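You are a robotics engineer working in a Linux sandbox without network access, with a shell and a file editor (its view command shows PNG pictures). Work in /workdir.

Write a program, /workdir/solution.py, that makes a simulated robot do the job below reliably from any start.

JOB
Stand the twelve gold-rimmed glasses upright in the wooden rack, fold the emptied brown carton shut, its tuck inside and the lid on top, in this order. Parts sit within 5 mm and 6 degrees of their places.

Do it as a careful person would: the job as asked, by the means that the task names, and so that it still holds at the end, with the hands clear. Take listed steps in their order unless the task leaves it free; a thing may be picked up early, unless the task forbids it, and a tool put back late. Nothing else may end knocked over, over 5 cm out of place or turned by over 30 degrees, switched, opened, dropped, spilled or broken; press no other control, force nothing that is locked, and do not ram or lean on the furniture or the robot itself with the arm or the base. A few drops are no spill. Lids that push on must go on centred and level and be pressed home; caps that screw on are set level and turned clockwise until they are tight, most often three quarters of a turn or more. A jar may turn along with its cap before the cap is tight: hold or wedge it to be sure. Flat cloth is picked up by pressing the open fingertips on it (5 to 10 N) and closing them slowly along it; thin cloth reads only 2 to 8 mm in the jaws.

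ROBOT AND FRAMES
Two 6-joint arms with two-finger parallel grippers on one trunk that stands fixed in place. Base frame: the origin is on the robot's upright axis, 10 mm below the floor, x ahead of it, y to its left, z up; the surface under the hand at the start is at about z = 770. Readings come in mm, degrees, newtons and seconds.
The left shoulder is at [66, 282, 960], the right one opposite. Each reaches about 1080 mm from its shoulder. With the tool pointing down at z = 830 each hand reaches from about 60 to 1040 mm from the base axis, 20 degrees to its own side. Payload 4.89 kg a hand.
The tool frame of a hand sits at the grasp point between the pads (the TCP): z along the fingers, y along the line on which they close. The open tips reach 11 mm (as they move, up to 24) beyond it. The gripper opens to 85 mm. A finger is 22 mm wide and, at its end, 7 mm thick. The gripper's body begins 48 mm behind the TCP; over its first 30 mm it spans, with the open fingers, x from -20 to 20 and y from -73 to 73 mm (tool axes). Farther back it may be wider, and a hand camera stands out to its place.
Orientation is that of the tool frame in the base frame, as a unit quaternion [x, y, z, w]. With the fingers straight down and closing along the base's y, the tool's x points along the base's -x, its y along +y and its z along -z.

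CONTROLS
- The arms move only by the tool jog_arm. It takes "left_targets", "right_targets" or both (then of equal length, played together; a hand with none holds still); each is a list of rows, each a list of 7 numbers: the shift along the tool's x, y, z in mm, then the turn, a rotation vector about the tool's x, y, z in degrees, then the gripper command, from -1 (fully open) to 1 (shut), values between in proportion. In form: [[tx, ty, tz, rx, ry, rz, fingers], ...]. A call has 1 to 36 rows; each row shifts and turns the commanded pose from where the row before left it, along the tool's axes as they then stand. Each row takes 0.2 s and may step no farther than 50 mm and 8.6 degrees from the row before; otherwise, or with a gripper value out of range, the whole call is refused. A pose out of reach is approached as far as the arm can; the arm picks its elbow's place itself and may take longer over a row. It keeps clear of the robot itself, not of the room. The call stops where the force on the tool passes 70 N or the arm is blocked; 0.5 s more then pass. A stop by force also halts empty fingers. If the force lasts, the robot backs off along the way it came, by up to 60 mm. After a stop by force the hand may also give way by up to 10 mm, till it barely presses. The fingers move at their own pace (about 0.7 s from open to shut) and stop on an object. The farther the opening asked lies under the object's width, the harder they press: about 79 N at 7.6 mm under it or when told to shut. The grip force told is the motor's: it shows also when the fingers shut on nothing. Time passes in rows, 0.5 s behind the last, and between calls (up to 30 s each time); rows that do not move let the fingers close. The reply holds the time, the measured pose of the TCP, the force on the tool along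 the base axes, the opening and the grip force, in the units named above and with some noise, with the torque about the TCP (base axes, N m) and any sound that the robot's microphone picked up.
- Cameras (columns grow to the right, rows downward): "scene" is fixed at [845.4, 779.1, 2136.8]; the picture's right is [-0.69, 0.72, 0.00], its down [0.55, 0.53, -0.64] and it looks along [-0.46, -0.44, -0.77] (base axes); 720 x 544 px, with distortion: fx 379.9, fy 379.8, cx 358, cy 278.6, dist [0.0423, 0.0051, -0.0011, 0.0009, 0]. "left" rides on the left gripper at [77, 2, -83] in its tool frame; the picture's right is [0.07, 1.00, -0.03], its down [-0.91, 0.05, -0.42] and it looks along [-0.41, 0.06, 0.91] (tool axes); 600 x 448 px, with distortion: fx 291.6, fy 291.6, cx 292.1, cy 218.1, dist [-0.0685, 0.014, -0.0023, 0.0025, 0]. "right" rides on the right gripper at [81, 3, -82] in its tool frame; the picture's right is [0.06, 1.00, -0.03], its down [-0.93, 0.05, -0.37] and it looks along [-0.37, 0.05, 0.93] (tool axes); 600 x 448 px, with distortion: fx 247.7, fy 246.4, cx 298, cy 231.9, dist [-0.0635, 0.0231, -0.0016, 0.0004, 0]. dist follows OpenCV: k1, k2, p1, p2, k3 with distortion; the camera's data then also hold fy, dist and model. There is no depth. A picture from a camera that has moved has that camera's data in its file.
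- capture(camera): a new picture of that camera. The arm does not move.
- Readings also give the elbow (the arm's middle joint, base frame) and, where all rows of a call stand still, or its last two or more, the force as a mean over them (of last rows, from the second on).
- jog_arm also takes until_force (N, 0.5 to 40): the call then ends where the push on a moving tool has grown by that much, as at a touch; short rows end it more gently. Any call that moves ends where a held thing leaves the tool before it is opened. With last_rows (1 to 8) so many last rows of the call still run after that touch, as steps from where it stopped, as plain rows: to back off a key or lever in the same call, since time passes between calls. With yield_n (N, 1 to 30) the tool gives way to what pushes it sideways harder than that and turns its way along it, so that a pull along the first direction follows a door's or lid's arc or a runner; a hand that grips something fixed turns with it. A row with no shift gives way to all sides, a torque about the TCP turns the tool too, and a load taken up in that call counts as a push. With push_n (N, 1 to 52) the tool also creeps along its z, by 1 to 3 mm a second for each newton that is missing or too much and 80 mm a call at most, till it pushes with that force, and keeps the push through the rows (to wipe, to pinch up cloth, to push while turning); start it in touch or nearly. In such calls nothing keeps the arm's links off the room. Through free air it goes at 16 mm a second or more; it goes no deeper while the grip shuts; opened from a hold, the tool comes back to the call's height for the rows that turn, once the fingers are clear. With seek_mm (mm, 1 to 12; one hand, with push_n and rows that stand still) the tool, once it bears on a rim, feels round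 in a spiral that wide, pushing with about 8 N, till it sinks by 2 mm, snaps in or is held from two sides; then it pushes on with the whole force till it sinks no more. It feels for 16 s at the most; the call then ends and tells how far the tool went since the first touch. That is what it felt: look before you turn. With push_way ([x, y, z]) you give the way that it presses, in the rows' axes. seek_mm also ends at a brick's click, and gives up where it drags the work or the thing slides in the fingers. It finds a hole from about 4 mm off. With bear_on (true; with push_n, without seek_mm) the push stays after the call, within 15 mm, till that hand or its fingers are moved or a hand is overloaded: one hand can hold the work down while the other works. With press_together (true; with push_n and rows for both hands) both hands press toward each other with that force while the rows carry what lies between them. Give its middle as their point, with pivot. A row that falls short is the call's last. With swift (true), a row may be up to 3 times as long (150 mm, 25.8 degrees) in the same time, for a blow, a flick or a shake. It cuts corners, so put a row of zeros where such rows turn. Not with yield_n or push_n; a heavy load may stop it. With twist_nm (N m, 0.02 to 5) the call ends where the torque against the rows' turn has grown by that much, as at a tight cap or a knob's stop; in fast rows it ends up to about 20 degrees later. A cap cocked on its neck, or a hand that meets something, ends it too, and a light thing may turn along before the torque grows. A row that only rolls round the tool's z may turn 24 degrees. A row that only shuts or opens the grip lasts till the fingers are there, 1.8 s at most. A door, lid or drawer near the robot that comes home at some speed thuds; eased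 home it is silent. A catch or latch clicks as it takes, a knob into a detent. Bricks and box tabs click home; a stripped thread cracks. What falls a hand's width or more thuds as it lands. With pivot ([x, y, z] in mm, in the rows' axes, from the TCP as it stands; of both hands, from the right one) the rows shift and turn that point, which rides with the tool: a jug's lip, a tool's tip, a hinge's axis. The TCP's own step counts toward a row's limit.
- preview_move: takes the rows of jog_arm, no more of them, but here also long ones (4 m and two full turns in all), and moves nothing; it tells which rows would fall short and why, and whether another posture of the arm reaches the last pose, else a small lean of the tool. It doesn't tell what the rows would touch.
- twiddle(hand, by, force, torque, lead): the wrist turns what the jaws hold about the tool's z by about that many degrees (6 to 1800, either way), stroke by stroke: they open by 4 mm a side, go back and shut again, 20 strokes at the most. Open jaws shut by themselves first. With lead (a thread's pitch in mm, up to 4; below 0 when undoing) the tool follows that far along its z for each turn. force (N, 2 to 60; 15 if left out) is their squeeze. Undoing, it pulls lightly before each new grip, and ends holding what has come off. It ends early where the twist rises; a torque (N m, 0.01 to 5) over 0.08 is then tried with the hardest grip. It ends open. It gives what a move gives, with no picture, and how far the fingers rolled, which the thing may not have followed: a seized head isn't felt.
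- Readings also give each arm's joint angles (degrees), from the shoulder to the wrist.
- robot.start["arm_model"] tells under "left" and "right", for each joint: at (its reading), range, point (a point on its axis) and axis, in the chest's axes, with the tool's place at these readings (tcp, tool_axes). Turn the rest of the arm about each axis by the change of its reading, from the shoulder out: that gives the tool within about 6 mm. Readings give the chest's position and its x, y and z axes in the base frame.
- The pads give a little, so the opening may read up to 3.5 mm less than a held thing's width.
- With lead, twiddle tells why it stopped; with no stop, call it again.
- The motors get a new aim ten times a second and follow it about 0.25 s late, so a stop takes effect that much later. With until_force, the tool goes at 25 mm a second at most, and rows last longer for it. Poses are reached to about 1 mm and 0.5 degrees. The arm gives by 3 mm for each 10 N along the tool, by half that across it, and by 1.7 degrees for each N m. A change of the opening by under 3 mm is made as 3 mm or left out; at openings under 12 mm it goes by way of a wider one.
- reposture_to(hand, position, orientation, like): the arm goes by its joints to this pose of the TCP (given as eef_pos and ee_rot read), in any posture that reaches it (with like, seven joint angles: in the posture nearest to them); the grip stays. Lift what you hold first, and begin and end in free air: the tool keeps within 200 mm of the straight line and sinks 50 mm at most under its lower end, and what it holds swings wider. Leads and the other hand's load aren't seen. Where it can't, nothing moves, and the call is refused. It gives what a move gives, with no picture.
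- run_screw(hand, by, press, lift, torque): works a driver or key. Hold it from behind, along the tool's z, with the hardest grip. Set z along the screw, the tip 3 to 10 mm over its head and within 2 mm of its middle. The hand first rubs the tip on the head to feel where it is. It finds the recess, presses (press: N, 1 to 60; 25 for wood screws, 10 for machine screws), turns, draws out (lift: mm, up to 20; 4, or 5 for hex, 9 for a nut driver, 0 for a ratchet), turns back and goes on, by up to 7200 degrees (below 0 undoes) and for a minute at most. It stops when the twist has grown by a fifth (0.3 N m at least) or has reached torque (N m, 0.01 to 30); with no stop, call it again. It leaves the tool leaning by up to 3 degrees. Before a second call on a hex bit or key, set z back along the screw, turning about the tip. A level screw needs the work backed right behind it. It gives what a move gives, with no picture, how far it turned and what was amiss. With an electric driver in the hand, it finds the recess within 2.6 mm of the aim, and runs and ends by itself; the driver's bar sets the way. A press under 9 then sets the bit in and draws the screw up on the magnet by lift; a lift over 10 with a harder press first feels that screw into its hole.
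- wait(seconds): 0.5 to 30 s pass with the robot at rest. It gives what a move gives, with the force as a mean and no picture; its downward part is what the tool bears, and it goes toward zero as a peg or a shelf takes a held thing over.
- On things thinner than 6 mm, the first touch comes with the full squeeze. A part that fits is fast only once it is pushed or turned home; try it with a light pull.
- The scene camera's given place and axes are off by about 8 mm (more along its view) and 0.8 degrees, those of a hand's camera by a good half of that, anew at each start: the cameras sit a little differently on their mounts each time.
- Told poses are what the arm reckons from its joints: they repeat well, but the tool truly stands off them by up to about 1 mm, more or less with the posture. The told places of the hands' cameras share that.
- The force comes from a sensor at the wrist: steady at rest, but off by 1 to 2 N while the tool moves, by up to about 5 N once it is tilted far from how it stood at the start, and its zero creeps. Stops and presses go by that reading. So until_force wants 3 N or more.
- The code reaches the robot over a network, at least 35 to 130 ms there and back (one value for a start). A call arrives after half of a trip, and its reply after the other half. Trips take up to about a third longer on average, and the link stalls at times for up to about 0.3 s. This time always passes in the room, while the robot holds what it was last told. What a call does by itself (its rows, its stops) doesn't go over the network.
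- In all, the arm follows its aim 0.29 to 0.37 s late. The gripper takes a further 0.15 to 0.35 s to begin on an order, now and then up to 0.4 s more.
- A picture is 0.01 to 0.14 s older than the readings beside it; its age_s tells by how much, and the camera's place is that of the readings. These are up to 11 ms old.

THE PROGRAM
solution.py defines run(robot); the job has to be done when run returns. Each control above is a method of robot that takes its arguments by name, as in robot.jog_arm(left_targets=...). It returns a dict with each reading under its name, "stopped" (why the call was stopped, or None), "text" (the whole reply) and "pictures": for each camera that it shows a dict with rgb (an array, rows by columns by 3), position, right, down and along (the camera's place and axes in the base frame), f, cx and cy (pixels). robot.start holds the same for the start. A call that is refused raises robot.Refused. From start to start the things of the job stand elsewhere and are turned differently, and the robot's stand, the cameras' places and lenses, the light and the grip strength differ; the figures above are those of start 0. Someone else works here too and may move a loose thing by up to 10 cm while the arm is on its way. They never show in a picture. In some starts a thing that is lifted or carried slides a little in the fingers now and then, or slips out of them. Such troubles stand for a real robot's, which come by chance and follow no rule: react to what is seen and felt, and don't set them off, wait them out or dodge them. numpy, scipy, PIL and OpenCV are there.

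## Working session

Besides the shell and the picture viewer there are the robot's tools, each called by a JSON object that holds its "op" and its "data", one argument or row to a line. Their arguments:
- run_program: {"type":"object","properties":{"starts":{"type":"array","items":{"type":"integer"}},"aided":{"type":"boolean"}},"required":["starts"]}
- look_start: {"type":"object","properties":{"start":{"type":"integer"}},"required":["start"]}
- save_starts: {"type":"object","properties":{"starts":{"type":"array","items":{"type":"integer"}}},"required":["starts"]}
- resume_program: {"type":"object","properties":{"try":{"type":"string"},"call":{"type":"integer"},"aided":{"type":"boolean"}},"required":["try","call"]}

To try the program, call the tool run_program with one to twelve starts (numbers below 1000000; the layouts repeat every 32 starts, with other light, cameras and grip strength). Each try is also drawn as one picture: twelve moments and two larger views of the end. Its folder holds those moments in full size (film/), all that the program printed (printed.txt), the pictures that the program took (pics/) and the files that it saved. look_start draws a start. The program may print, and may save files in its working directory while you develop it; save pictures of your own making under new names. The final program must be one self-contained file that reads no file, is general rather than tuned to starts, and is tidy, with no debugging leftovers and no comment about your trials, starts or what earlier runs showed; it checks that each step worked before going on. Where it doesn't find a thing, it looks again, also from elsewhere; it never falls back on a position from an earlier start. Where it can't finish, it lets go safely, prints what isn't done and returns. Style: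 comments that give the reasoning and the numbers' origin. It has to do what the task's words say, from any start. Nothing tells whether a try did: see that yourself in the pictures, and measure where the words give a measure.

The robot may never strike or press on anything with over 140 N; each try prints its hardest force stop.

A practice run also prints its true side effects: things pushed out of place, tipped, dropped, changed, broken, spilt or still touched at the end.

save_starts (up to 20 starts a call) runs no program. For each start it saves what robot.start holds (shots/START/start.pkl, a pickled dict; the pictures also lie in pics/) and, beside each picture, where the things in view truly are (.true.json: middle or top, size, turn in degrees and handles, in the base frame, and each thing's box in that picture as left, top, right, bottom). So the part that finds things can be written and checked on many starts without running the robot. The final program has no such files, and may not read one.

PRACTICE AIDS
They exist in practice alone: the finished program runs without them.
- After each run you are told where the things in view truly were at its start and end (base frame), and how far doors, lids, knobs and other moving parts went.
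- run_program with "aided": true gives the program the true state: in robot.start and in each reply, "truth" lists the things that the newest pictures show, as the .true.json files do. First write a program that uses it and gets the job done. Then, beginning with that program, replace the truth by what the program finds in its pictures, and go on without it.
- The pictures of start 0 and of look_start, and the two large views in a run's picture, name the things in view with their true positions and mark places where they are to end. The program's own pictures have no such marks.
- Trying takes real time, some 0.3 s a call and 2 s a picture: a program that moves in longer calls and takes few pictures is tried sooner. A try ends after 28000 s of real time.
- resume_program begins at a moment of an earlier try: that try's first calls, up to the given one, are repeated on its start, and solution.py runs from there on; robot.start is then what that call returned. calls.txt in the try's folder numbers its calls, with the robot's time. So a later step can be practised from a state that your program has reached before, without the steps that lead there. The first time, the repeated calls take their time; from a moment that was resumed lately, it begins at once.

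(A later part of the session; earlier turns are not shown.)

View /workdir/v/scene0.png

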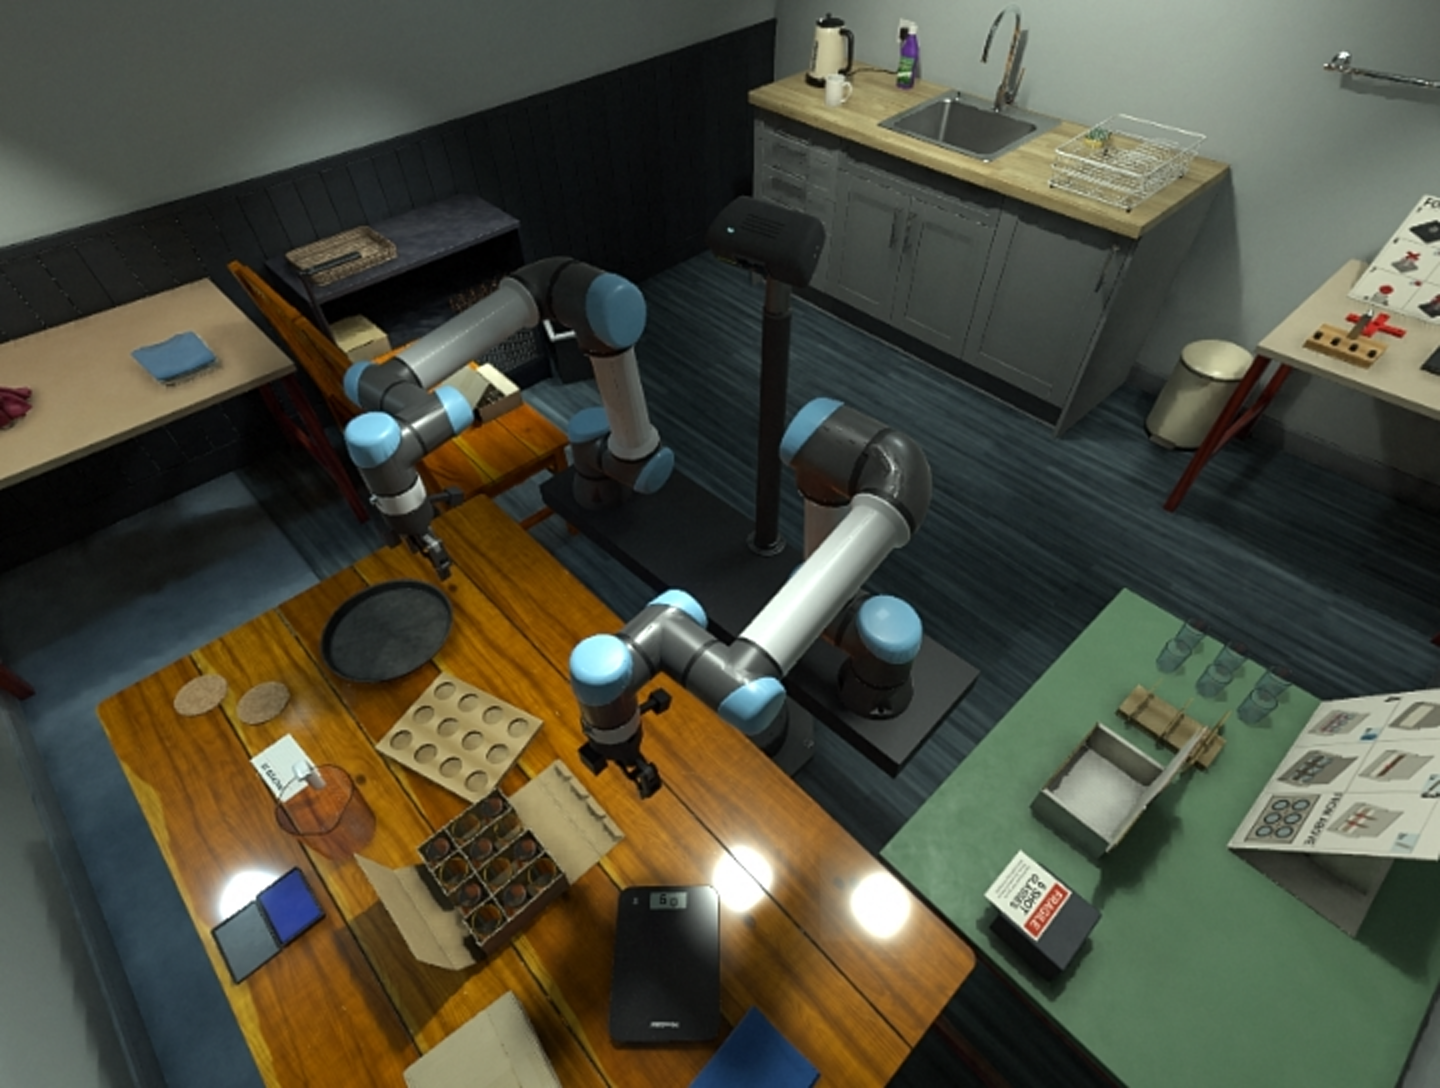

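View /workdir/v/left0.png

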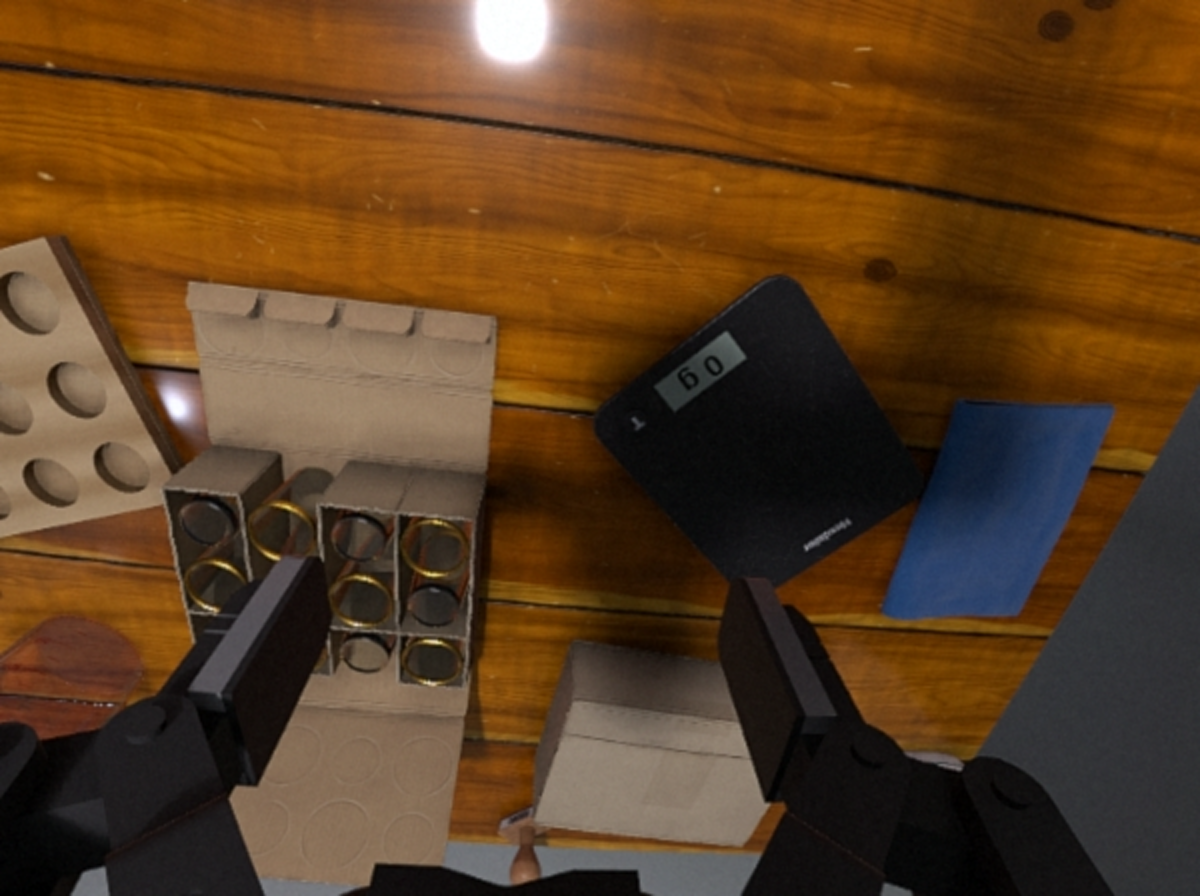

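```bash
cd /workdir; cat > lib.py <<'E'
import numpy as np, cv2, json, pickle
from scipy.spatial.transform import Rotation as Rot, Slerp

def unit(v):
    v=np.asarray(v,float); return v/np.linalg.norm(v)
def frame(z,x):
    z=unit(z); x=np.asarray(x,float); x=unit(x-z*(x@z)); return np.column_stack([x,np.cross(z,x),z])
def rz(d): return Rot.from_euler('z',d,degrees=True).as_matrix()
DOWN=frame([0,0,-1],[-1,0,0])
class Bot:
    def __init__(s,robot):
        s.r=robot; s.last=robot.start; s.g={'left':-1,'right':-1}
        s.cam={}
        for h in ('left','right'):
            if h in robot.start.get('pictures',{}):
                p,R=s.pose(h); c=robot.start['pictures'][h]
                s.cam[h]=(R.T@(c['position']-p), R.T@np.column_stack([c['right'],c['down'],c['along']]))
    def pose(s,h):
        return np.array(s.last[h+'_eef_pos'],float), Rot.from_quat(s.last[h+'_ee_rot']).as_matrix()
    def rows(s,h,wps,step=45,turn=8):
        p,R=s.pose(h); out=[]
        for w in wps:
            q,Q=np.array(w[0],float),w[1]
            if len(w)>2 and w[2] is not None: s.g[h]=w[2]
            rv=Rot.from_matrix(R.T@Q).as_rotvec(degrees=True)
            n=max(1,int(np.ceil(max(np.linalg.norm(q-p)/step,np.linalg.norm(rv)/turn))))
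            d=(q-p)/n; dR=Rot.from_rotvec(rv/n,degrees=True).as_matrix()
            for i in range(n):
                out.append([*(R.T@d),*(rv/n),s.g[h]]); R=R@dR
            p=q
        return [[float(x) for x in r] for r in out]
    def go(s,h,wps,step=45,turn=8,**kw):
        rows=s.rows(h,wps,step,turn)
        for i in range(0,len(rows),36):
            s.last=s.r.jog_arm(**{h+'_targets':rows[i:i+36]},**kw)
            if s.last['stopped']: print('STOP',s.last['stopped']); break
        p,R=s.pose(h)
        print(h,'t',s.last['t'],'err',np.round(p-wps[-1][0],1),round(float(np.degrees(Rot.from_matrix(R.T@wps[-1][1]).magnitude())),2),'F',s.last[h+'_force'],'gap',s.last[h+'_finger_gap'],s.last[h+'_grasp_force'],'J',s.last[h+'_joint angles'])
        return s.last
    def campose(s,h,eye,target,up):
        z=unit(np.array(target,float)-eye); d=-np.array(up,float); d=unit(d-z*(d@z)); C=np.column_stack([np.cross(d,z),d,z])
        t,K=s.cam[h]; R=C@K.T
        R=Rot.from_matrix(R).as_matrix()
        return np.array(eye)-R@t,R
E
cat > e1.py <<'E'
def run(robot):
    b=Bot(robot)
    print([m for m in dir(robot) if not m.startswith('_')])
    C=np.array([796,162,820.])
    r=b.go('left',[([600,311,1073],DOWN)])
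    print(r['text']); print(r.keys(), r['pictures'].keys())
    views=[((720,162,1060),(790,162,820),(-1,0,0)),((560,170,980),(720,165,790),(-1,0,1)),((760,400,1000),(780,162,820),(0,1,1)),((700,162,1100),(930,162,860),(-1,0,0)),((700,400,1050),(900,400,800),(-1,0,0))]
    for e,t,u in views:
        p,R=b.campose('left',np.array(e,float),t,u)
        print(p,R)
        if p[2]<900: p[2]=900
        b.go('left',[(p,R)])
        r=robot.capture(camera='left')
        print(r['text'])
        for t in r.get('truth',[]):
            if 'gold' not in t['name']: print(t)
E
cat lib.py e1.py > solution.py
python3 - <<'E'
import pickle
exec(open('/workdir/lib.py').read())
class R: start=pickle.load(open('/workdir/shots/0/start.pkl','rb'))
b=Bot(R)
print(b.cam)
views=[((720,162,1060),(790,162,820),(-1,0,0)),((560,170,980),(720,165,790),(-1,0,-1)),((760,400,1000),(780,162,820),(0,1,-1)),((700,162,1100),(930,162,860),(-1,0,0)),((700,400,1050),(900,400,800),(-1,0,0))]
for e,t,u in views: print(b.campose('left',np.array(e,float),t,u))
E
```

```text
{'left': (array([ 76.56069408,   3.05296069, -83.24703931]), array([[ 0.07117591, -0.90706777, -0.41493954],
       [ 0.99684428,  0.05008513,  0.06117206],
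       [-0.03465572, -0.41801487,  0.90777206]])), 'right': (array([ 81. ,   3.1, -81.2]), array([[ 0.0612, -0.9276, -0.3687],
       [ 0.9977,  0.0461,  0.0494],
       [-0.0288, -0.3709,  0.9282]]))}
(array([783.11725519, 150.62552099, 966.79182802]), array([[-0.98696408,  0.06528316, -0.14710545],
       [ 0.07110721,  0.99686559, -0.03468075],
       [ 0.14438029, -0.04468892, -0.98851264]]))
(array([655.22867891, 156.41188531, 920.43665681]), array([[-0.96001592,  0.09200464,  0.26439476],
       [ 0.08100811,  0.99534444, -0.05222204],
       [-0.26796852, -0.02871586, -0.96299962]]))
(array([755.49780607, 293.36186876, 962.46376129]), array([[ 0.05159296,  0.99821825,  0.02997488],
       [ 0.88118824, -0.03137918, -0.47172305],
       [-0.46994197,  0.0507511 , -0.88123712]]))
(array([ 799.04397261,  150.62552099, 1046.50380652]), array([[-0.94199553,  0.07854538,  0.32630514],
       [ 0.07110721,  0.99686559, -0.03468075],
       [-0.32800638, -0.00946647, -0.94462807]]))
(array([793.87325126, 388.62552099, 987.87622093]), array([[-0.96751446,  0.0773868 ,  0.24068041],
       [ 0.07110721,  0.99686559, -0.03468075],
       [-0.24260986, -0.01644002, -0.96998463]]))
```

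```bash
cd /workdir; sed -i 's/(720,165,790),(-1,0,1))/(720,165,790),(-1,0,-1))/; s/(0,1,1))/(0,1,-1))/' e1.py; cat lib.py e1.py > solution.py
```

```text
(no output)
```

{"op": "run_program", "data": {
  "starts": [0],
  "aided": true
}}

```text
start 0: the program ran to its end; ended at 17 s after 11 calls; force stops 0; side effects: none; picture: runs/003_start0/film.png
truly, at the start (base frame, mm): wooden glass rack middle [694.0, -105.0, 778.0], turned -74.0 degrees; gold-rimmed shot glass middle [853.0, 236.0, 803.0], turned -93.0 degrees; gold-rimmed shot glass middle [850.0, 185.0, 803.0], turned -93.0 degrees; gold-rimmed shot glass middle [848.0, 134.0, 803.0], turned -93.0 degrees; gold-rimmed shot glass middle [845.0, 82.0, 803.0], turned -93.0 degrees; gold-rimmed shot glass middle [800.0, 239.0, 803.0], turned -93.0 degrees; gold-rimmed shot glass middle [798.0, 188.0, 803.0], turned -93.0 degrees; gold-rimmed shot glass middle [795.0, 136.0, 803.0], turned -93.0 degrees; gold-rimmed shot glass middle [792.0, 85.0, 803.0], turned -93.0 degrees; gold-rimmed shot glass middle [748.0, 242.0, 803.0], turned -93.0 degrees; gold-rimmed shot glass middle [745.0, 190.0, 803.0], turned -93.0 degrees; gold-rimmed shot glass middle [742.0, 139.0, 803.0], turned -93.0 degrees; gold-rimmed shot glass middle [739.0, 88.0, 803.0], turned -93.0 degrees; brown carton middle [796.0, 162.0, 802.0], turned -93.0 degrees; kitchen scale tare button middle [664.0, 374.0, 789.0], slid to -0.0 (shut 0.0, open 2.0); brown carton slotted tuck middle [604.0, 172.0, 782.0], turned to 40.0 degrees (shut 0.0, open 80.0)
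truly, at the end (base frame, mm): wooden glass rack middle [694.0, -105.0, 778.0], turned -74.0 degrees; gold-rimmed shot glass middle [853.0, 236.0, 803.0], turned -93.0 degrees; gold-rimmed shot glass middle [850.0, 185.0, 803.0], turned -93.0 degrees; gold-rimmed shot glass middle [848.0, 134.0, 803.0], turned -93.0 degrees; gold-rimmed shot glass middle [845.0, 82.0, 803.0], turned -93.0 degrees; gold-rimmed shot glass middle [800.0, 239.0, 803.0], turned -93.0 degrees; gold-rimmed shot glass middle [798.0, 188.0, 803.0], turned -93.0 degrees; gold-rimmed shot glass middle [795.0, 136.0, 803.0], turned -93.0 degrees; gold-rimmed shot glass middle [792.0, 85.0, 803.0], turned -93.0 degrees; gold-rimmed shot glass middle [748.0, 242.0, 803.0], turned -93.0 degrees; gold-rimmed shot glass middle [745.0, 190.0, 803.0], turned -93.0 degrees; gold-rimmed shot glass middle [742.0, 139.0, 803.0], turned -93.0 degrees; gold-rimmed shot glass middle [739.0, 88.0, 803.0], turned -93.0 degrees; brown carton middle [796.0, 162.0, 802.0], turned -93.0 degrees; spare carton top flap middle [927.0, 444.0, 837.0], turned to -0.0 degrees (shut 0.0, open 100.0); spare carton front wall middle [901.0, 448.0, 804.0], turned to -0.0 degrees (shut 0.0, open 90.0)
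truly, parts that move: kitchen scale tare button slides from 0 (shut) to 2 (open) mm: -0 at the start, -0 to -0 on the way, -0 at the end; brown carton slotted tuck turns from 0 (shut) to 80 (open) degrees: 40 at the start, 40 to 40 on the way, 40 at the end; brown carton lid turns from 0 (shut) to 100 (open) degrees: 60 at the start, 60 to 60 on the way, 60 at the end; brown carton back wall turns from 0 (shut) to 90 (open) degrees: 40.1 at the start, 40.1 to 40.1 on the way, 40.1 at the end; brown carton front wall turns from 0 (shut) to 90 (open) degrees: 90 at the start, 90 to 90 on the way, 90 at the end; spare carton top flap turns from 0 (shut) to 100 (open) degrees: -0 at the start, -0 to -0 on the way, -0 at the end; spare carton front wall turns from 0 (shut) to 90 (open) degrees: -0 at the start, -0 to -0 on the way, -0 at the end
.0, 164.0, 65.0], 'yaw': -93.0, 'tilt': 0, 'foot_top_z': [769.0, 835.0]}
{'name': 'kitchen scale tare button', 'centre': [664.0, 374.0, 789.0], 'handles': [[664.0, 374.0, 790.0]], 'moves': 'slides', 'axis': [0.0, 0.0, -1.0], 'now': -0.0, 'shut_open': [0.0, 2.0]}
{'name': 'brown carton lid', 'centre': [932.0, 155.0, 885.0], 'handles': [[943.0, 154.0, 944.0]], 'moves': 'turns', 'axis': [0.05, 1.0, 0.0], 'pivot': [921.0, 156.0, 823.0], 'now': 60.0, 'shut_open': [0.0, 100.0]}
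[ 799.04397261  150.62552099 1046.50380652] [[-0.94199553  0.07854538  0.32630514]
 [ 0.07110721  0.99686559 -0.03468075]
 [-0.32800638 -0.00946647 -0.94462807]]
left t 14.8 err [-0.1  0.1  0.3] 0.21 F [0.0, 0.9, 0.0] gap 85.1 0.1 J [10.6, 31.0, 0.0, 71.0, 121.2, 91.3, 5.9]
taken
{'name': 'wooden glass rack', 'centre': [694.0, -105.0, 778.0], 'size': [255.0, 193.0, 18.0], 'yaw': -74.0, 'tilt': 0, 'foot_top_z': [769.0, 787.0]}
{'name': 'brown carton', 'centre': [796.0, 162.0, 802.0], 'size': [207.0, 164.0, 65.0], 'yaw': -93.0, 'tilt': 0, 'foot_top_z': [769.0, 835.0]}
{'name': 'brown carton lid', 'centre': [932.0, 155.0, 885.0], 'handles': [[943.0, 154.0, 944.0]], 'moves': 'turns', 'axis': [0.05, 1.0, 0.0], 'pivot': [921.0, 156.0, 823.0], 'now': 60.0, 'shut_open': [0.0, 100.0]}
{'name': 'brown carton back wall', 'centre': [899.0, 157.0, 797.0], 'handles': [[919.0, 156.0, 820.0]], 'moves': 'turns', 'axis': [0.05, 1.0, 0.0], 'pivot': [877.0, 158.0, 771.0], 'now': 40.1, 'shut_open': [0.0, 90.0]}
[793.87325126 388.62552099 987.87622093] [[-0.96751446  0.0773868   0.24068041]
 [ 0.07110721  0.99686559 -0.03468075]
 [-0.24260986 -0.01644002 -0.96998463]]
left t 17.1 err [-0.3  0.8  0.8] 0.26 F [0.2, 0.2, 0.2] gap 85.1 0.1 J [-9.5, 27.6, 0.0, 82.8, 124.1, 85.8, -13.3]
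taken
{'name': 'wooden glass rack', 'centre': [694.0, -105.0, 778.0], 'size': [255.0, 193.0, 18.0], 'yaw': -74.0, 'tilt': 0, 'foot_top_z': [769.0, 787.0]}
{'name': 'brown carton', 'centre': [796.0, 162.0, 802.0], 'size': [207.0, 164.0, 65.0], 'yaw': -93.0, 'tilt': 0, 'foot_top_z': [769.0, 835.0]}
{'name': 'spare carton top flap', 'centre': [927.0, 444.0, 837.0], 'handles': [[951.0, 440.0, 837.0]], 'moves': 'turns', 'axis': [-0.16, -0.99, 0.0], 'pivot': [901.0, 448.0, 837.0], 'now': -0.0, 'shut_open': [0.0, 100.0]}
{'name': 'spare carton front wall', 'centre': [901.0, 448.0, 804.0], 'handles': [[901.0, 448.0, 833.0]], 'moves': 'turns', 'axis': [-0.16, -0.99, 0.0], 'pivot': [901.0, 448.0, 771.0], 'now': -0.0, 'shut_open': [0.0, 90.0]}
```

```bash
cd /workdir; ls -R runs/003_start0 | head -60; head -c 5000 runs/003_start0/printed.txt; cat runs/003_start0/calls.txt | cut -c1-200
```

```text
runs/003_start0:
calls.txt
film
film.png
pics
printed.txt
solution.py

runs/003_start0/film:
00_0s.png
01_0s.png
02_7s.png
03_7s.png
04_7s.png
05_7s.png
06_15s.png
07_15s.png
08_15s.png
09_15s.png
10_17s.png
11_17s.png

runs/003_start0/pics:
000_left.json
000_left.png
000_right.json
000_right.png
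000_scene.json
000_scene.png
003_left.json
003_left.png
006_left.json
006_left.png
008_left.json
008_left.png
011_left.json
011_left.png
013_left.json
013_left.png
['Refused', 'start']
left t 1.7 err [-0.2 -0.1  0.2] 0.16 F [0.5, 0.4, 0.2] gap 85.1 0.1 J [-2.6, 6.6, 0.0, 93.2, 99.6, 90.0, -2.6]
t: 1.7
left_eef_pos: [599.8, 310.9, 1073.2]
left_ee_rot: [-0.001, 1.0, 0.0, -0.001]
left_force: [0.5, 0.4, 0.2]
left_torque: [-0.08, 0.08, -0.02]
left_finger_gap: 85.1
left_grasp_force: 0.1
left_joint angles: [-2.6, 6.6, 0.0, 93.2, 99.6, 90.0, -2.6]
left_elbow: [109.2, 415.0, 1382.1]
right_eef_pos: [579.3, -213.6, 1123.9]
right_ee_rot: [0.0, 1.0, 0.0, 0.0]
right_force: [-0.3, -0.2, 0.1]
right_torque: [0.03, -0.04, 0.0]
right_finger_gap: 85.1
right_grasp_force: 0.0
right_joint angles: [7.8, 6.9, 0.0, 85.5, 92.3, 90.0, 7.8]
right_elbow: [109.1, -406.1, 1382.0]
left joints allow a turn about the tool's z of: [170.0, -170.0]
chest position: [-0.1, -0.0, 960.0]
chest axes: [[1.0, 0.0, 0.0], [0.0, 1.0, 0.0], [0.0, 0.0, 1.0]]
dict_keys(['stopped', 'text', 't', 'left_eef_pos', 'left_ee_rot', 'left_force', 'left_torque', 'left_finger_gap', 'left_grasp_force', 'left_joint angles', 'left_elbow', 'right_eef_pos', 'right_ee_rot', 'right_force', 'right_torque', 'right_finger_gap', 'right_grasp_force', 'right_joint angles', 'right_elbow', "left joints allow a turn about the tool's z of", 'chest position', 'chest axes', 'truth', 'pictures']) dict_keys([])
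[783.11725519 150.62552099 966.79182802] [[-0.98696408  0.06528316 -0.14710545]
 [ 0.07110721  0.99686559 -0.03468075]
 [ 0.14438029 -0.04468892 -0.98851264]]
left t 4.6 err [-0.   1.   0.7] 0.32 F [-0.1, 0.3, 0.0] gap 85.1 0.1 J [9.3, 45.2, 0.0, 50.4, 87.6, 86.7, 4.9]
taken
{'name': 'wooden glass rack', 'centre': [694.0, -105.0, 778.0], 'size': [255.0, 193.0, 18.0], 'yaw': -74.0, 'tilt': 0, 'foot_top_z': [769.0, 787.0]}
{'name': 'brown carton', 'centre': [796.0, 162.0, 802.0], 'size': [207.0, 164.0, 65.0], 'yaw': -93.0, 'tilt': 0, 'foot_top_z': [769.0, 835.0]}
{'name': 'brown carton lid', 'centre': [932.0, 155.0, 885.0], 'handles': [[943.0, 154.0, 944.0]], 'moves': 'turns', 'axis': [0.05, 1.0, 0.0], 'pivot': [921.0, 156.0, 823.0], 'now': 60.0, 'shut_open': [0.0, 100.0]}
{'name': 'brown carton back wall', 'centre': [899.0, 157.0, 797.0], 'handles': [[919.0, 156.0, 820.0]], 'moves': 'turns', 'axis': [0.05, 1.0, 0.0], 'pivot': [877.0, 158.0, 771.0], 'now': 40.1, 'shut_open': [0.0, 90.0]}
[655.22867891 156.41188531 920.43665681] [[-0.96001592  0.09200464  0.26439476]
 [ 0.08100811  0.99534444 -0.05222204]
 [-0.26796852 -0.02871586 -0.96299962]]
left t 7.3 err [ 0.7 -1.9 -1.3] 0.42 F [0.5, 0.4, -0.3] gap 85.1 0.0 J [12.3, 22.0, 0.0, 103.5, 141.0, 90.4, 7.6]
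taken
{'name': 'wooden glass rack', 'centre': [694.0, -105.0, 778.0], 'size': [255.0, 193.0, 18.0], 'yaw': -74.0, 'tilt': 0, 'foot_top_z': [769.0, 787.0]}
{'name': 'brown carton', 'centre': [796.0, 162.0, 802.0], 'size': [207.0, 164.0, 65.0], 'yaw': -93.0, 'tilt': 0, 'foot_top_z': [769.0, 835.0]}
{'name': 'brown carton slotted tuck', 'centre': [604.0, 172.0, 782.0], 'moves': 'turns', 'axis': [0.05, 1.0, 0.0], 'pivot': [597.0, 173.0, 774.0], 'now': 40.0, 'shut_open': [0.0, 80.0]}
{'name': 'brown carton front wall', 'centre': [682.0, 168.0, 771.0], 'handles': [[653.0, 170.0, 771.0]], 'moves': 'turns', 'axis': [-0.05, -1.0, 0.0], 'pivot': [715.0, 166.0, 771.0], 'now': 90.0, 'shut_open': [0.0, 90.0]}
[755.49780607 293.36186876 962.46376129] [[ 0.05159296  0.99821825  0.02997488]
 [ 0.88118824 -0.03137918 -0.47172305]
 [-0.46994197  0.0507511  -0.88123712]]
left t 10.5 err [-0.2 -0.5  1.1] 0.48 F [0.3, 0.1, 0.4] gap 85.1 0.1 J [-10.1, 29.7, 0.0, 82.2, 108.7, 62.0, -103.8]
taken
{'name': 'wooden glass rack', 'centre': [694.0, -105.0, 778.0], 'size': [255.0, 193.0, 18.0], 'yaw': -74.0, 'tilt': 0, 'foot_top_z': [769.0, 787.0]}
{'name': 'brown carton', 'centre': [796.0, 162.0, 802.0], 'size': [207.0, 164.0, 65.0], 'yaw': -93.0, 'tilt': 0, 'foot_top_z': [769.0, 835.0]}
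{'name': 'kitchen scale tare button', 'centre': [664.0, 374.0, 789.0], 'handles': [[664.0, 374.0, 790.0]], 'moves': 'slides', 'axis': [0.0, 0.0, -1.0], 'now': -0.0, 'shut_open': [0.0, 2.0]}
{'name': 'brown carton lid', 'centre': [932.0, 155.0, 885.0], 'handles': [[943.0, 154.0, 944.0]], 'moves': 'turns', 'axis': [0.05, 1.0, 0.0], 'pivot': [921.0, 156.0, 823.0], 'now': 60.0, 'shut_open': [0.0, 100.0]}
[ 799.04397261  150.62552099 1046.50380652] [[-0.94199553  0.07854538  0.32630514]
 [ 0.07110721  0.99686559 -0.03468075]
 [-0.32800638 -0.00946647 -0.94462807]]
left t 14.8 err [-0.1  0.1  0.3] 0.21 F [0.0, 0.9, 0.0] gap 85.1 0.1 J [10.6, 31.0, 0.0, 71.0, 121.2, 91.3, 5.9]
taken
{'name': 'wooden glass rack', 'centre': [694.0, -105.0, 778.0], 'size': [255.0, 193.0, 18.0], 'yaw': -74.0, 'tilt': 0, 'foot_top_z': [769.0, 787.0]}
{'name': 'brown carton', 'centre': [796.0, 162.0, 802.0], 'size': [207.0, 164.0, 65.0], 'yaw': -93.0, 'tilt': 0, 'foot_top_z': [769.0, 835.0]}
{'name': 'brown carton lid', 'centre': [932.0, 155.0, 885.0], 'handles': [[943.0, 154.0, 944.0]], 'moves': 'turns', 'axis': [0.05, 1.0, 0.0], 'pivot': [921.0, 156.0, 823.0], 'now'1 1.7 s jog_arm
2 4.6 s jog_arm
3 4.7 s capture
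4 7.3 s jog_arm
5 7.4 s capture
6 10.5 s jog_arm
7 10.7 s capture
8 14.8 s jog_arm
9 14.9 s capture
10 17.1 s jog_arm
11 17.2 s capture
```

View /workdir/runs/003_start0/film.png

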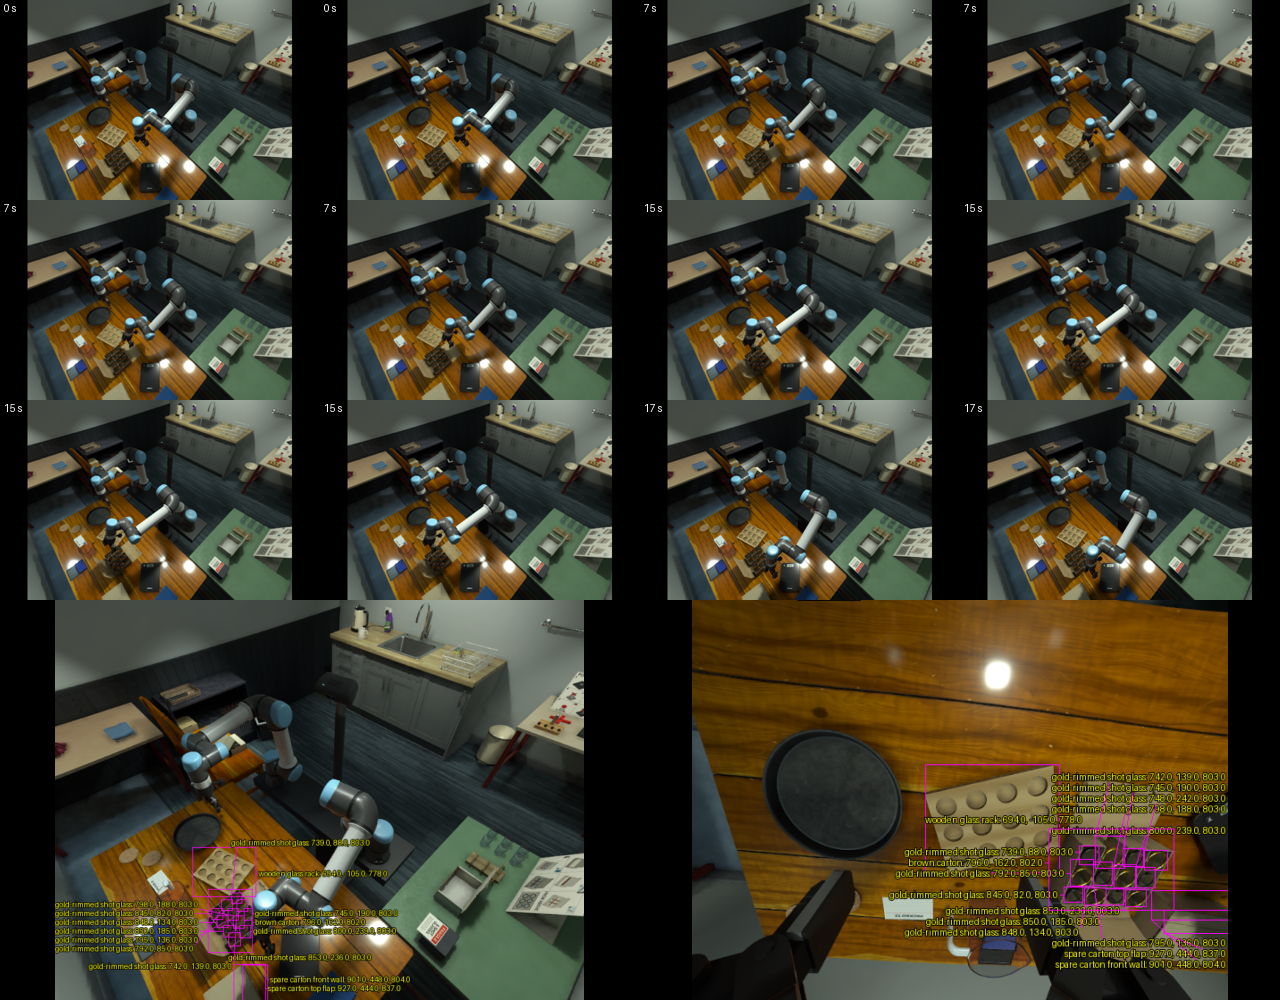

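```bash
cd /workdir; cat > up.py <<'E'
import cv2,sys,numpy as np
# usage: up.py out scale cols files...   (file may have :x0,y0,x1,y1)
out,s,cols=sys.argv[1],float(sys.argv[2]),int(sys.argv[3])
ims=[]
for f in sys.argv[4:]:
    c=None
    if ':' in f: f,c=f.split(':')
    im=cv2.imread(f)
    if c:
        x0,y0,x1,y1=map(int,c.split(',')); im=im[y0:y1,x0:x1]
    im=cv2.resize(im,None,fx=s,fy=s,interpolation=cv2.INTER_CUBIC if s>=1 else cv2.INTER_AREA)
    cv2.putText(im,'/'.join(f.split('/')[-3::2])[:-4],(3,12),0,0.4,(0,255,255),1)
    ims.append(im)
H=max(i.shape[0] for i in ims);W=max(i.shape[1] for i in ims)
rows=(len(ims)+cols-1)//cols
M=np.zeros((H*rows,W*cols,3),np.uint8)
for k,i in enumerate(ims): M[k//cols*H:k//cols*H+i.shape[0],k%cols*W:k%cols*W+i.shape[1]]=i
cv2.imwrite('/workdir/v/'+out+'.png',M)
E
P=runs/003_start0/pics; python3 up.py a 3 1 $P/003_left.png:120,60,480,380; python3 up.py b 2.5 1 $P/006_left.png:60,20,540,420;python3 up.py c 2 1 $P/008_left.png; python3 up.py d 1.3 2 $P/011_left.png $P/013_left.png
```

```text
(no output)
```

View /workdir/v/a.png

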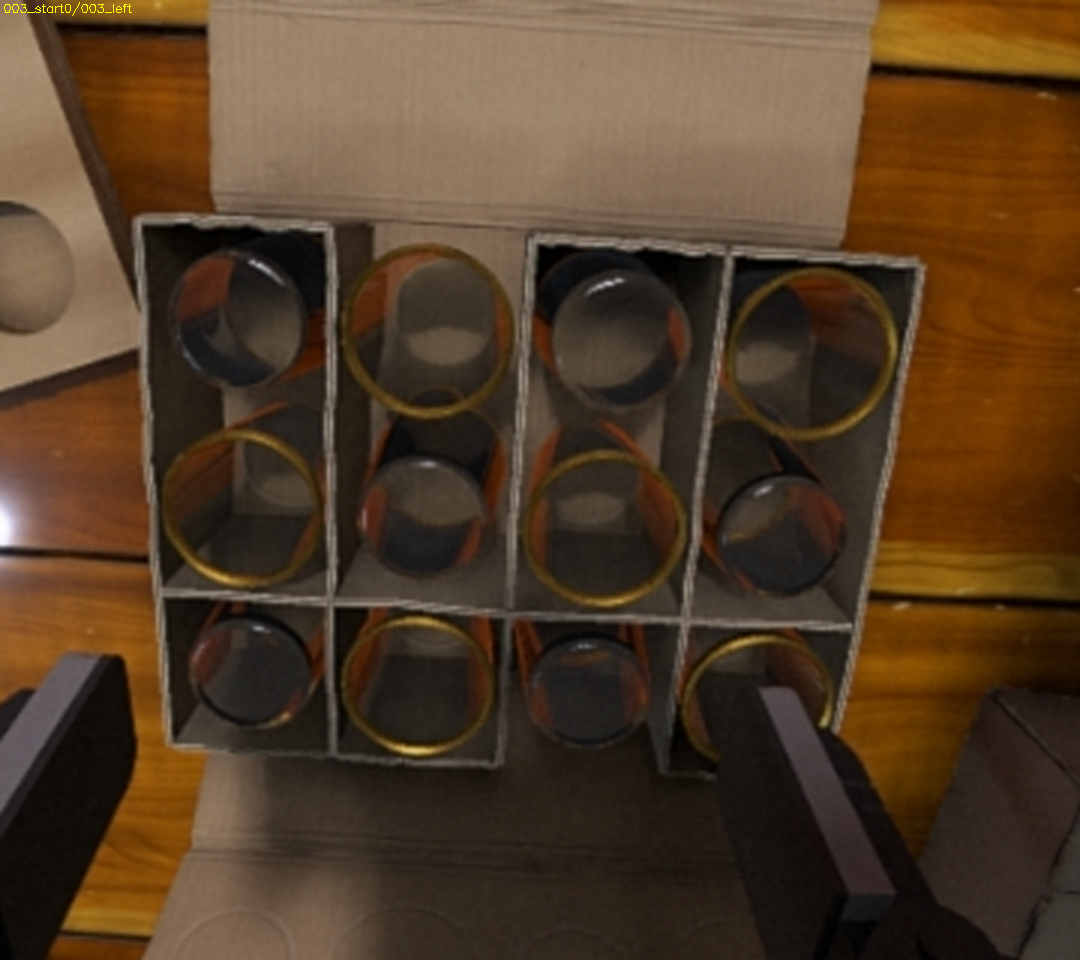

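View /workdir/v/b.png

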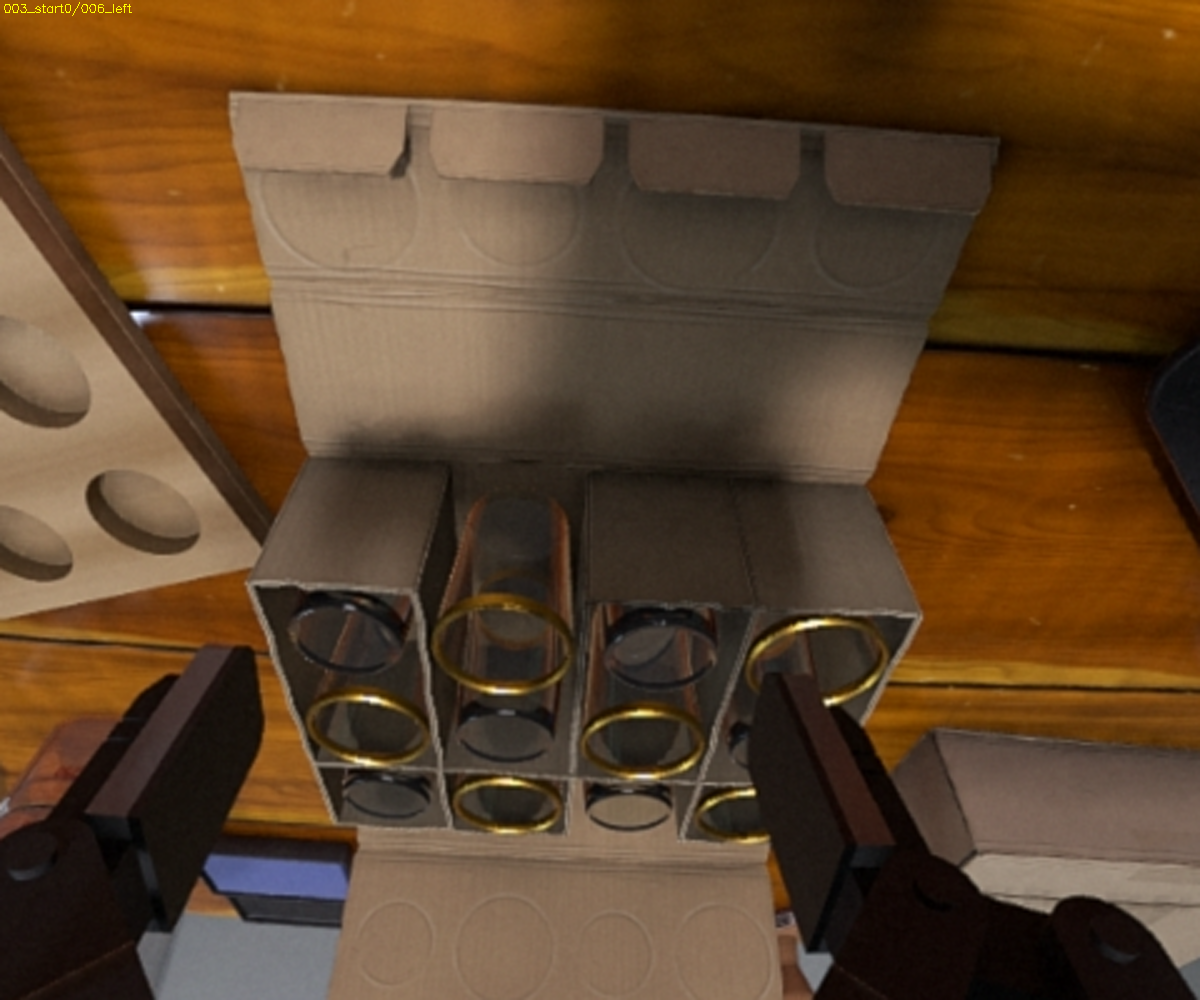

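View /workdir/v/c.png

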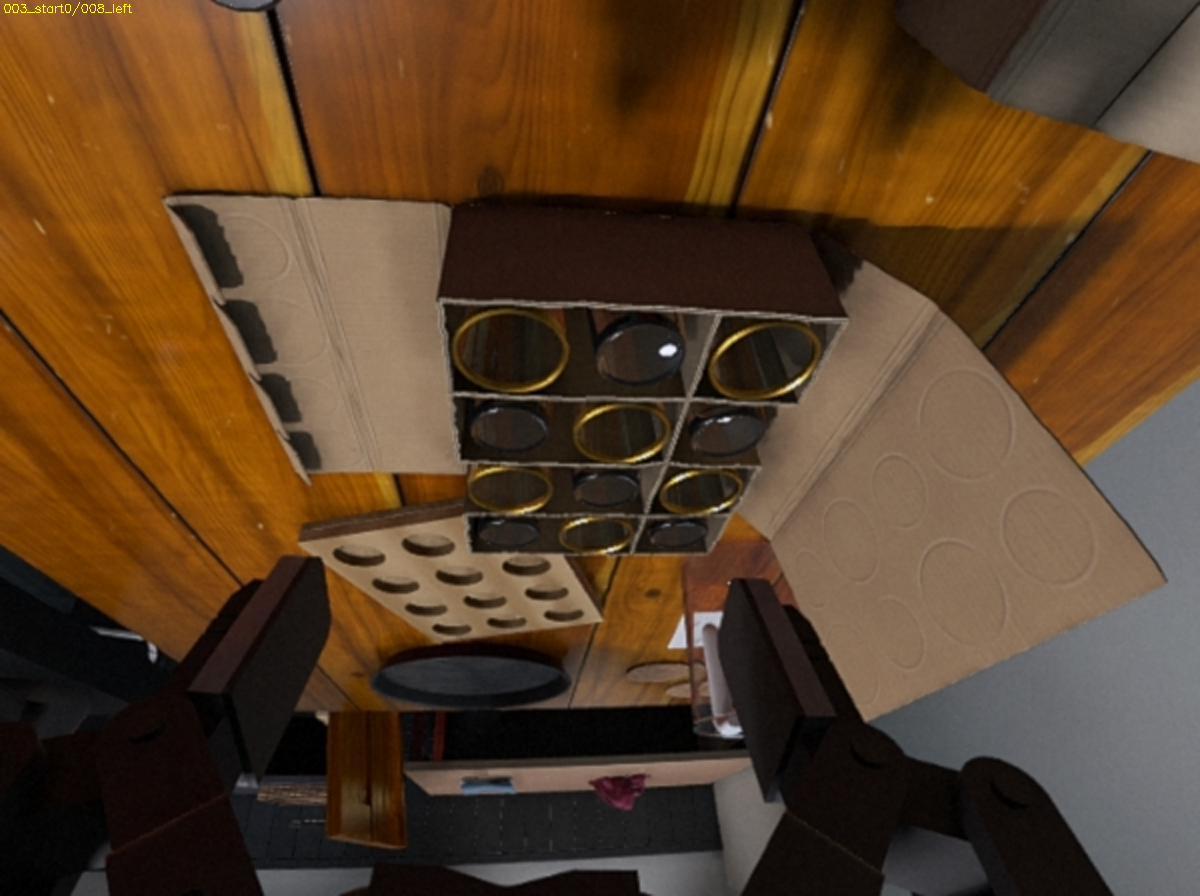

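View /workdir/v/d.png

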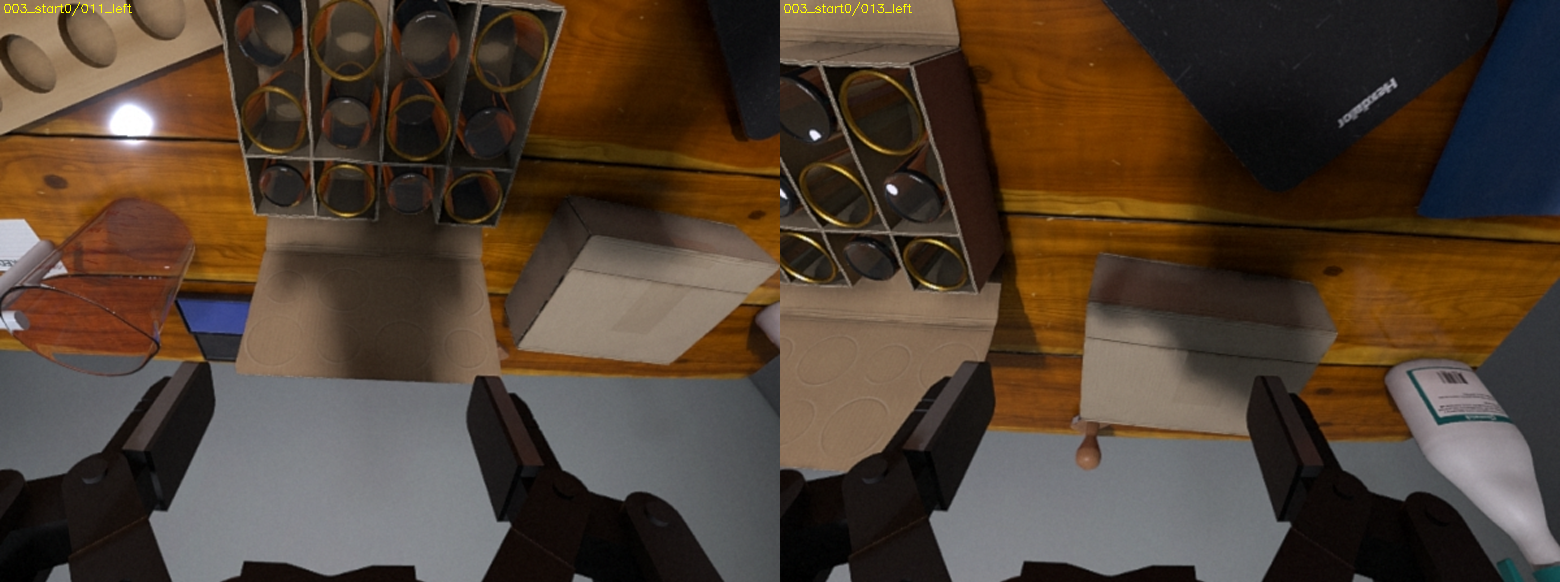

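```bash
cd /workdir; cat > vt.py <<'E'
import numpy as np, cv2, json, pickle, glob
from scipy.spatial.transform import Rotation as Rot
def load(f):
    c=json.load(open(f[:-4]+'.json')); c={k:(np.array(v,float) if isinstance(v,list) else v) for k,v in c.items()}
    c['rgb']=cv2.imread(f)[:,:,::-1].copy(); return c
def project(c,P):
    P=np.asarray(P,float); d=(P-c['position'])@np.column_stack([c['right'],c['down'],c['along']])
    x=d[...,0]/d[...,2];y=d[...,1]/d[...,2];r2=x*x+y*y;k1,k2,p1,p2,k3=c['dist']
    g=1+r2*(k1+r2*(k2+r2*k3))
    return np.stack([c['f']*(x*g+2*p1*x*y+p2*(r2+2*x*x))+c['cx'],c['fy']*(y*g+p1*(r2+2*y*y)+2*p2*x*y)+c['cy']],-1)
def rect(c,o,eu,ev,ur,vr,ppm,grid=10):
    u=np.arange(ur[0],ur[1],1/ppm);v=np.arange(vr[0],vr[1],1/ppm)
    P=np.array(o,float)+u[:,None,None]*np.array(eu)+v[None,:,None]*np.array(ev)
    m=project(c,P).astype(np.float32)
    im=cv2.remap(c['rgb'][:,:,::-1].copy(),m[...,0],m[...,1],cv2.INTER_CUBIC)
    if grid:
        for a in range(int(np.ceil(ur[0]/grid))*grid,int(ur[1]),grid):
            i=int((a-ur[0])*ppm); cv2.putText(im,str(a),(0,i+4),0,0.35,(0,255,255))
            for b in range(int(np.ceil(vr[0]/grid))*grid,int(vr[1]),grid):
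                j=int((b-vr[0])*ppm); im[i,max(0,j-2):j+3]=(0,255,0); im[max(0,i-2):i+3,j]=(0,255,0)
        for b in range(int(np.ceil(vr[0]/grid))*grid,int(vr[1]),grid): cv2.putText(im,str(b),(int((b-vr[0])*ppm)-10,10),0,0.35,(0,255,255))
    return im
E
python3 -c "
from vt import *
c=load('runs/003_start0/pics/003_left.png')
a=np.radians(-3.1)
im=rect(c,[796,162,834.5],[np.cos(a),np.sin(a),0],[-np.sin(a),np.cos(a),0],(-95,95),(-120,120),5.5)
im=(255*(im/255.)**0.7).astype(np.uint8)
cv2.imwrite('v/a.png',im)
"; python3 -c "import mujoco" ; pip list 2>/dev/null
```

```text
(no output)
```

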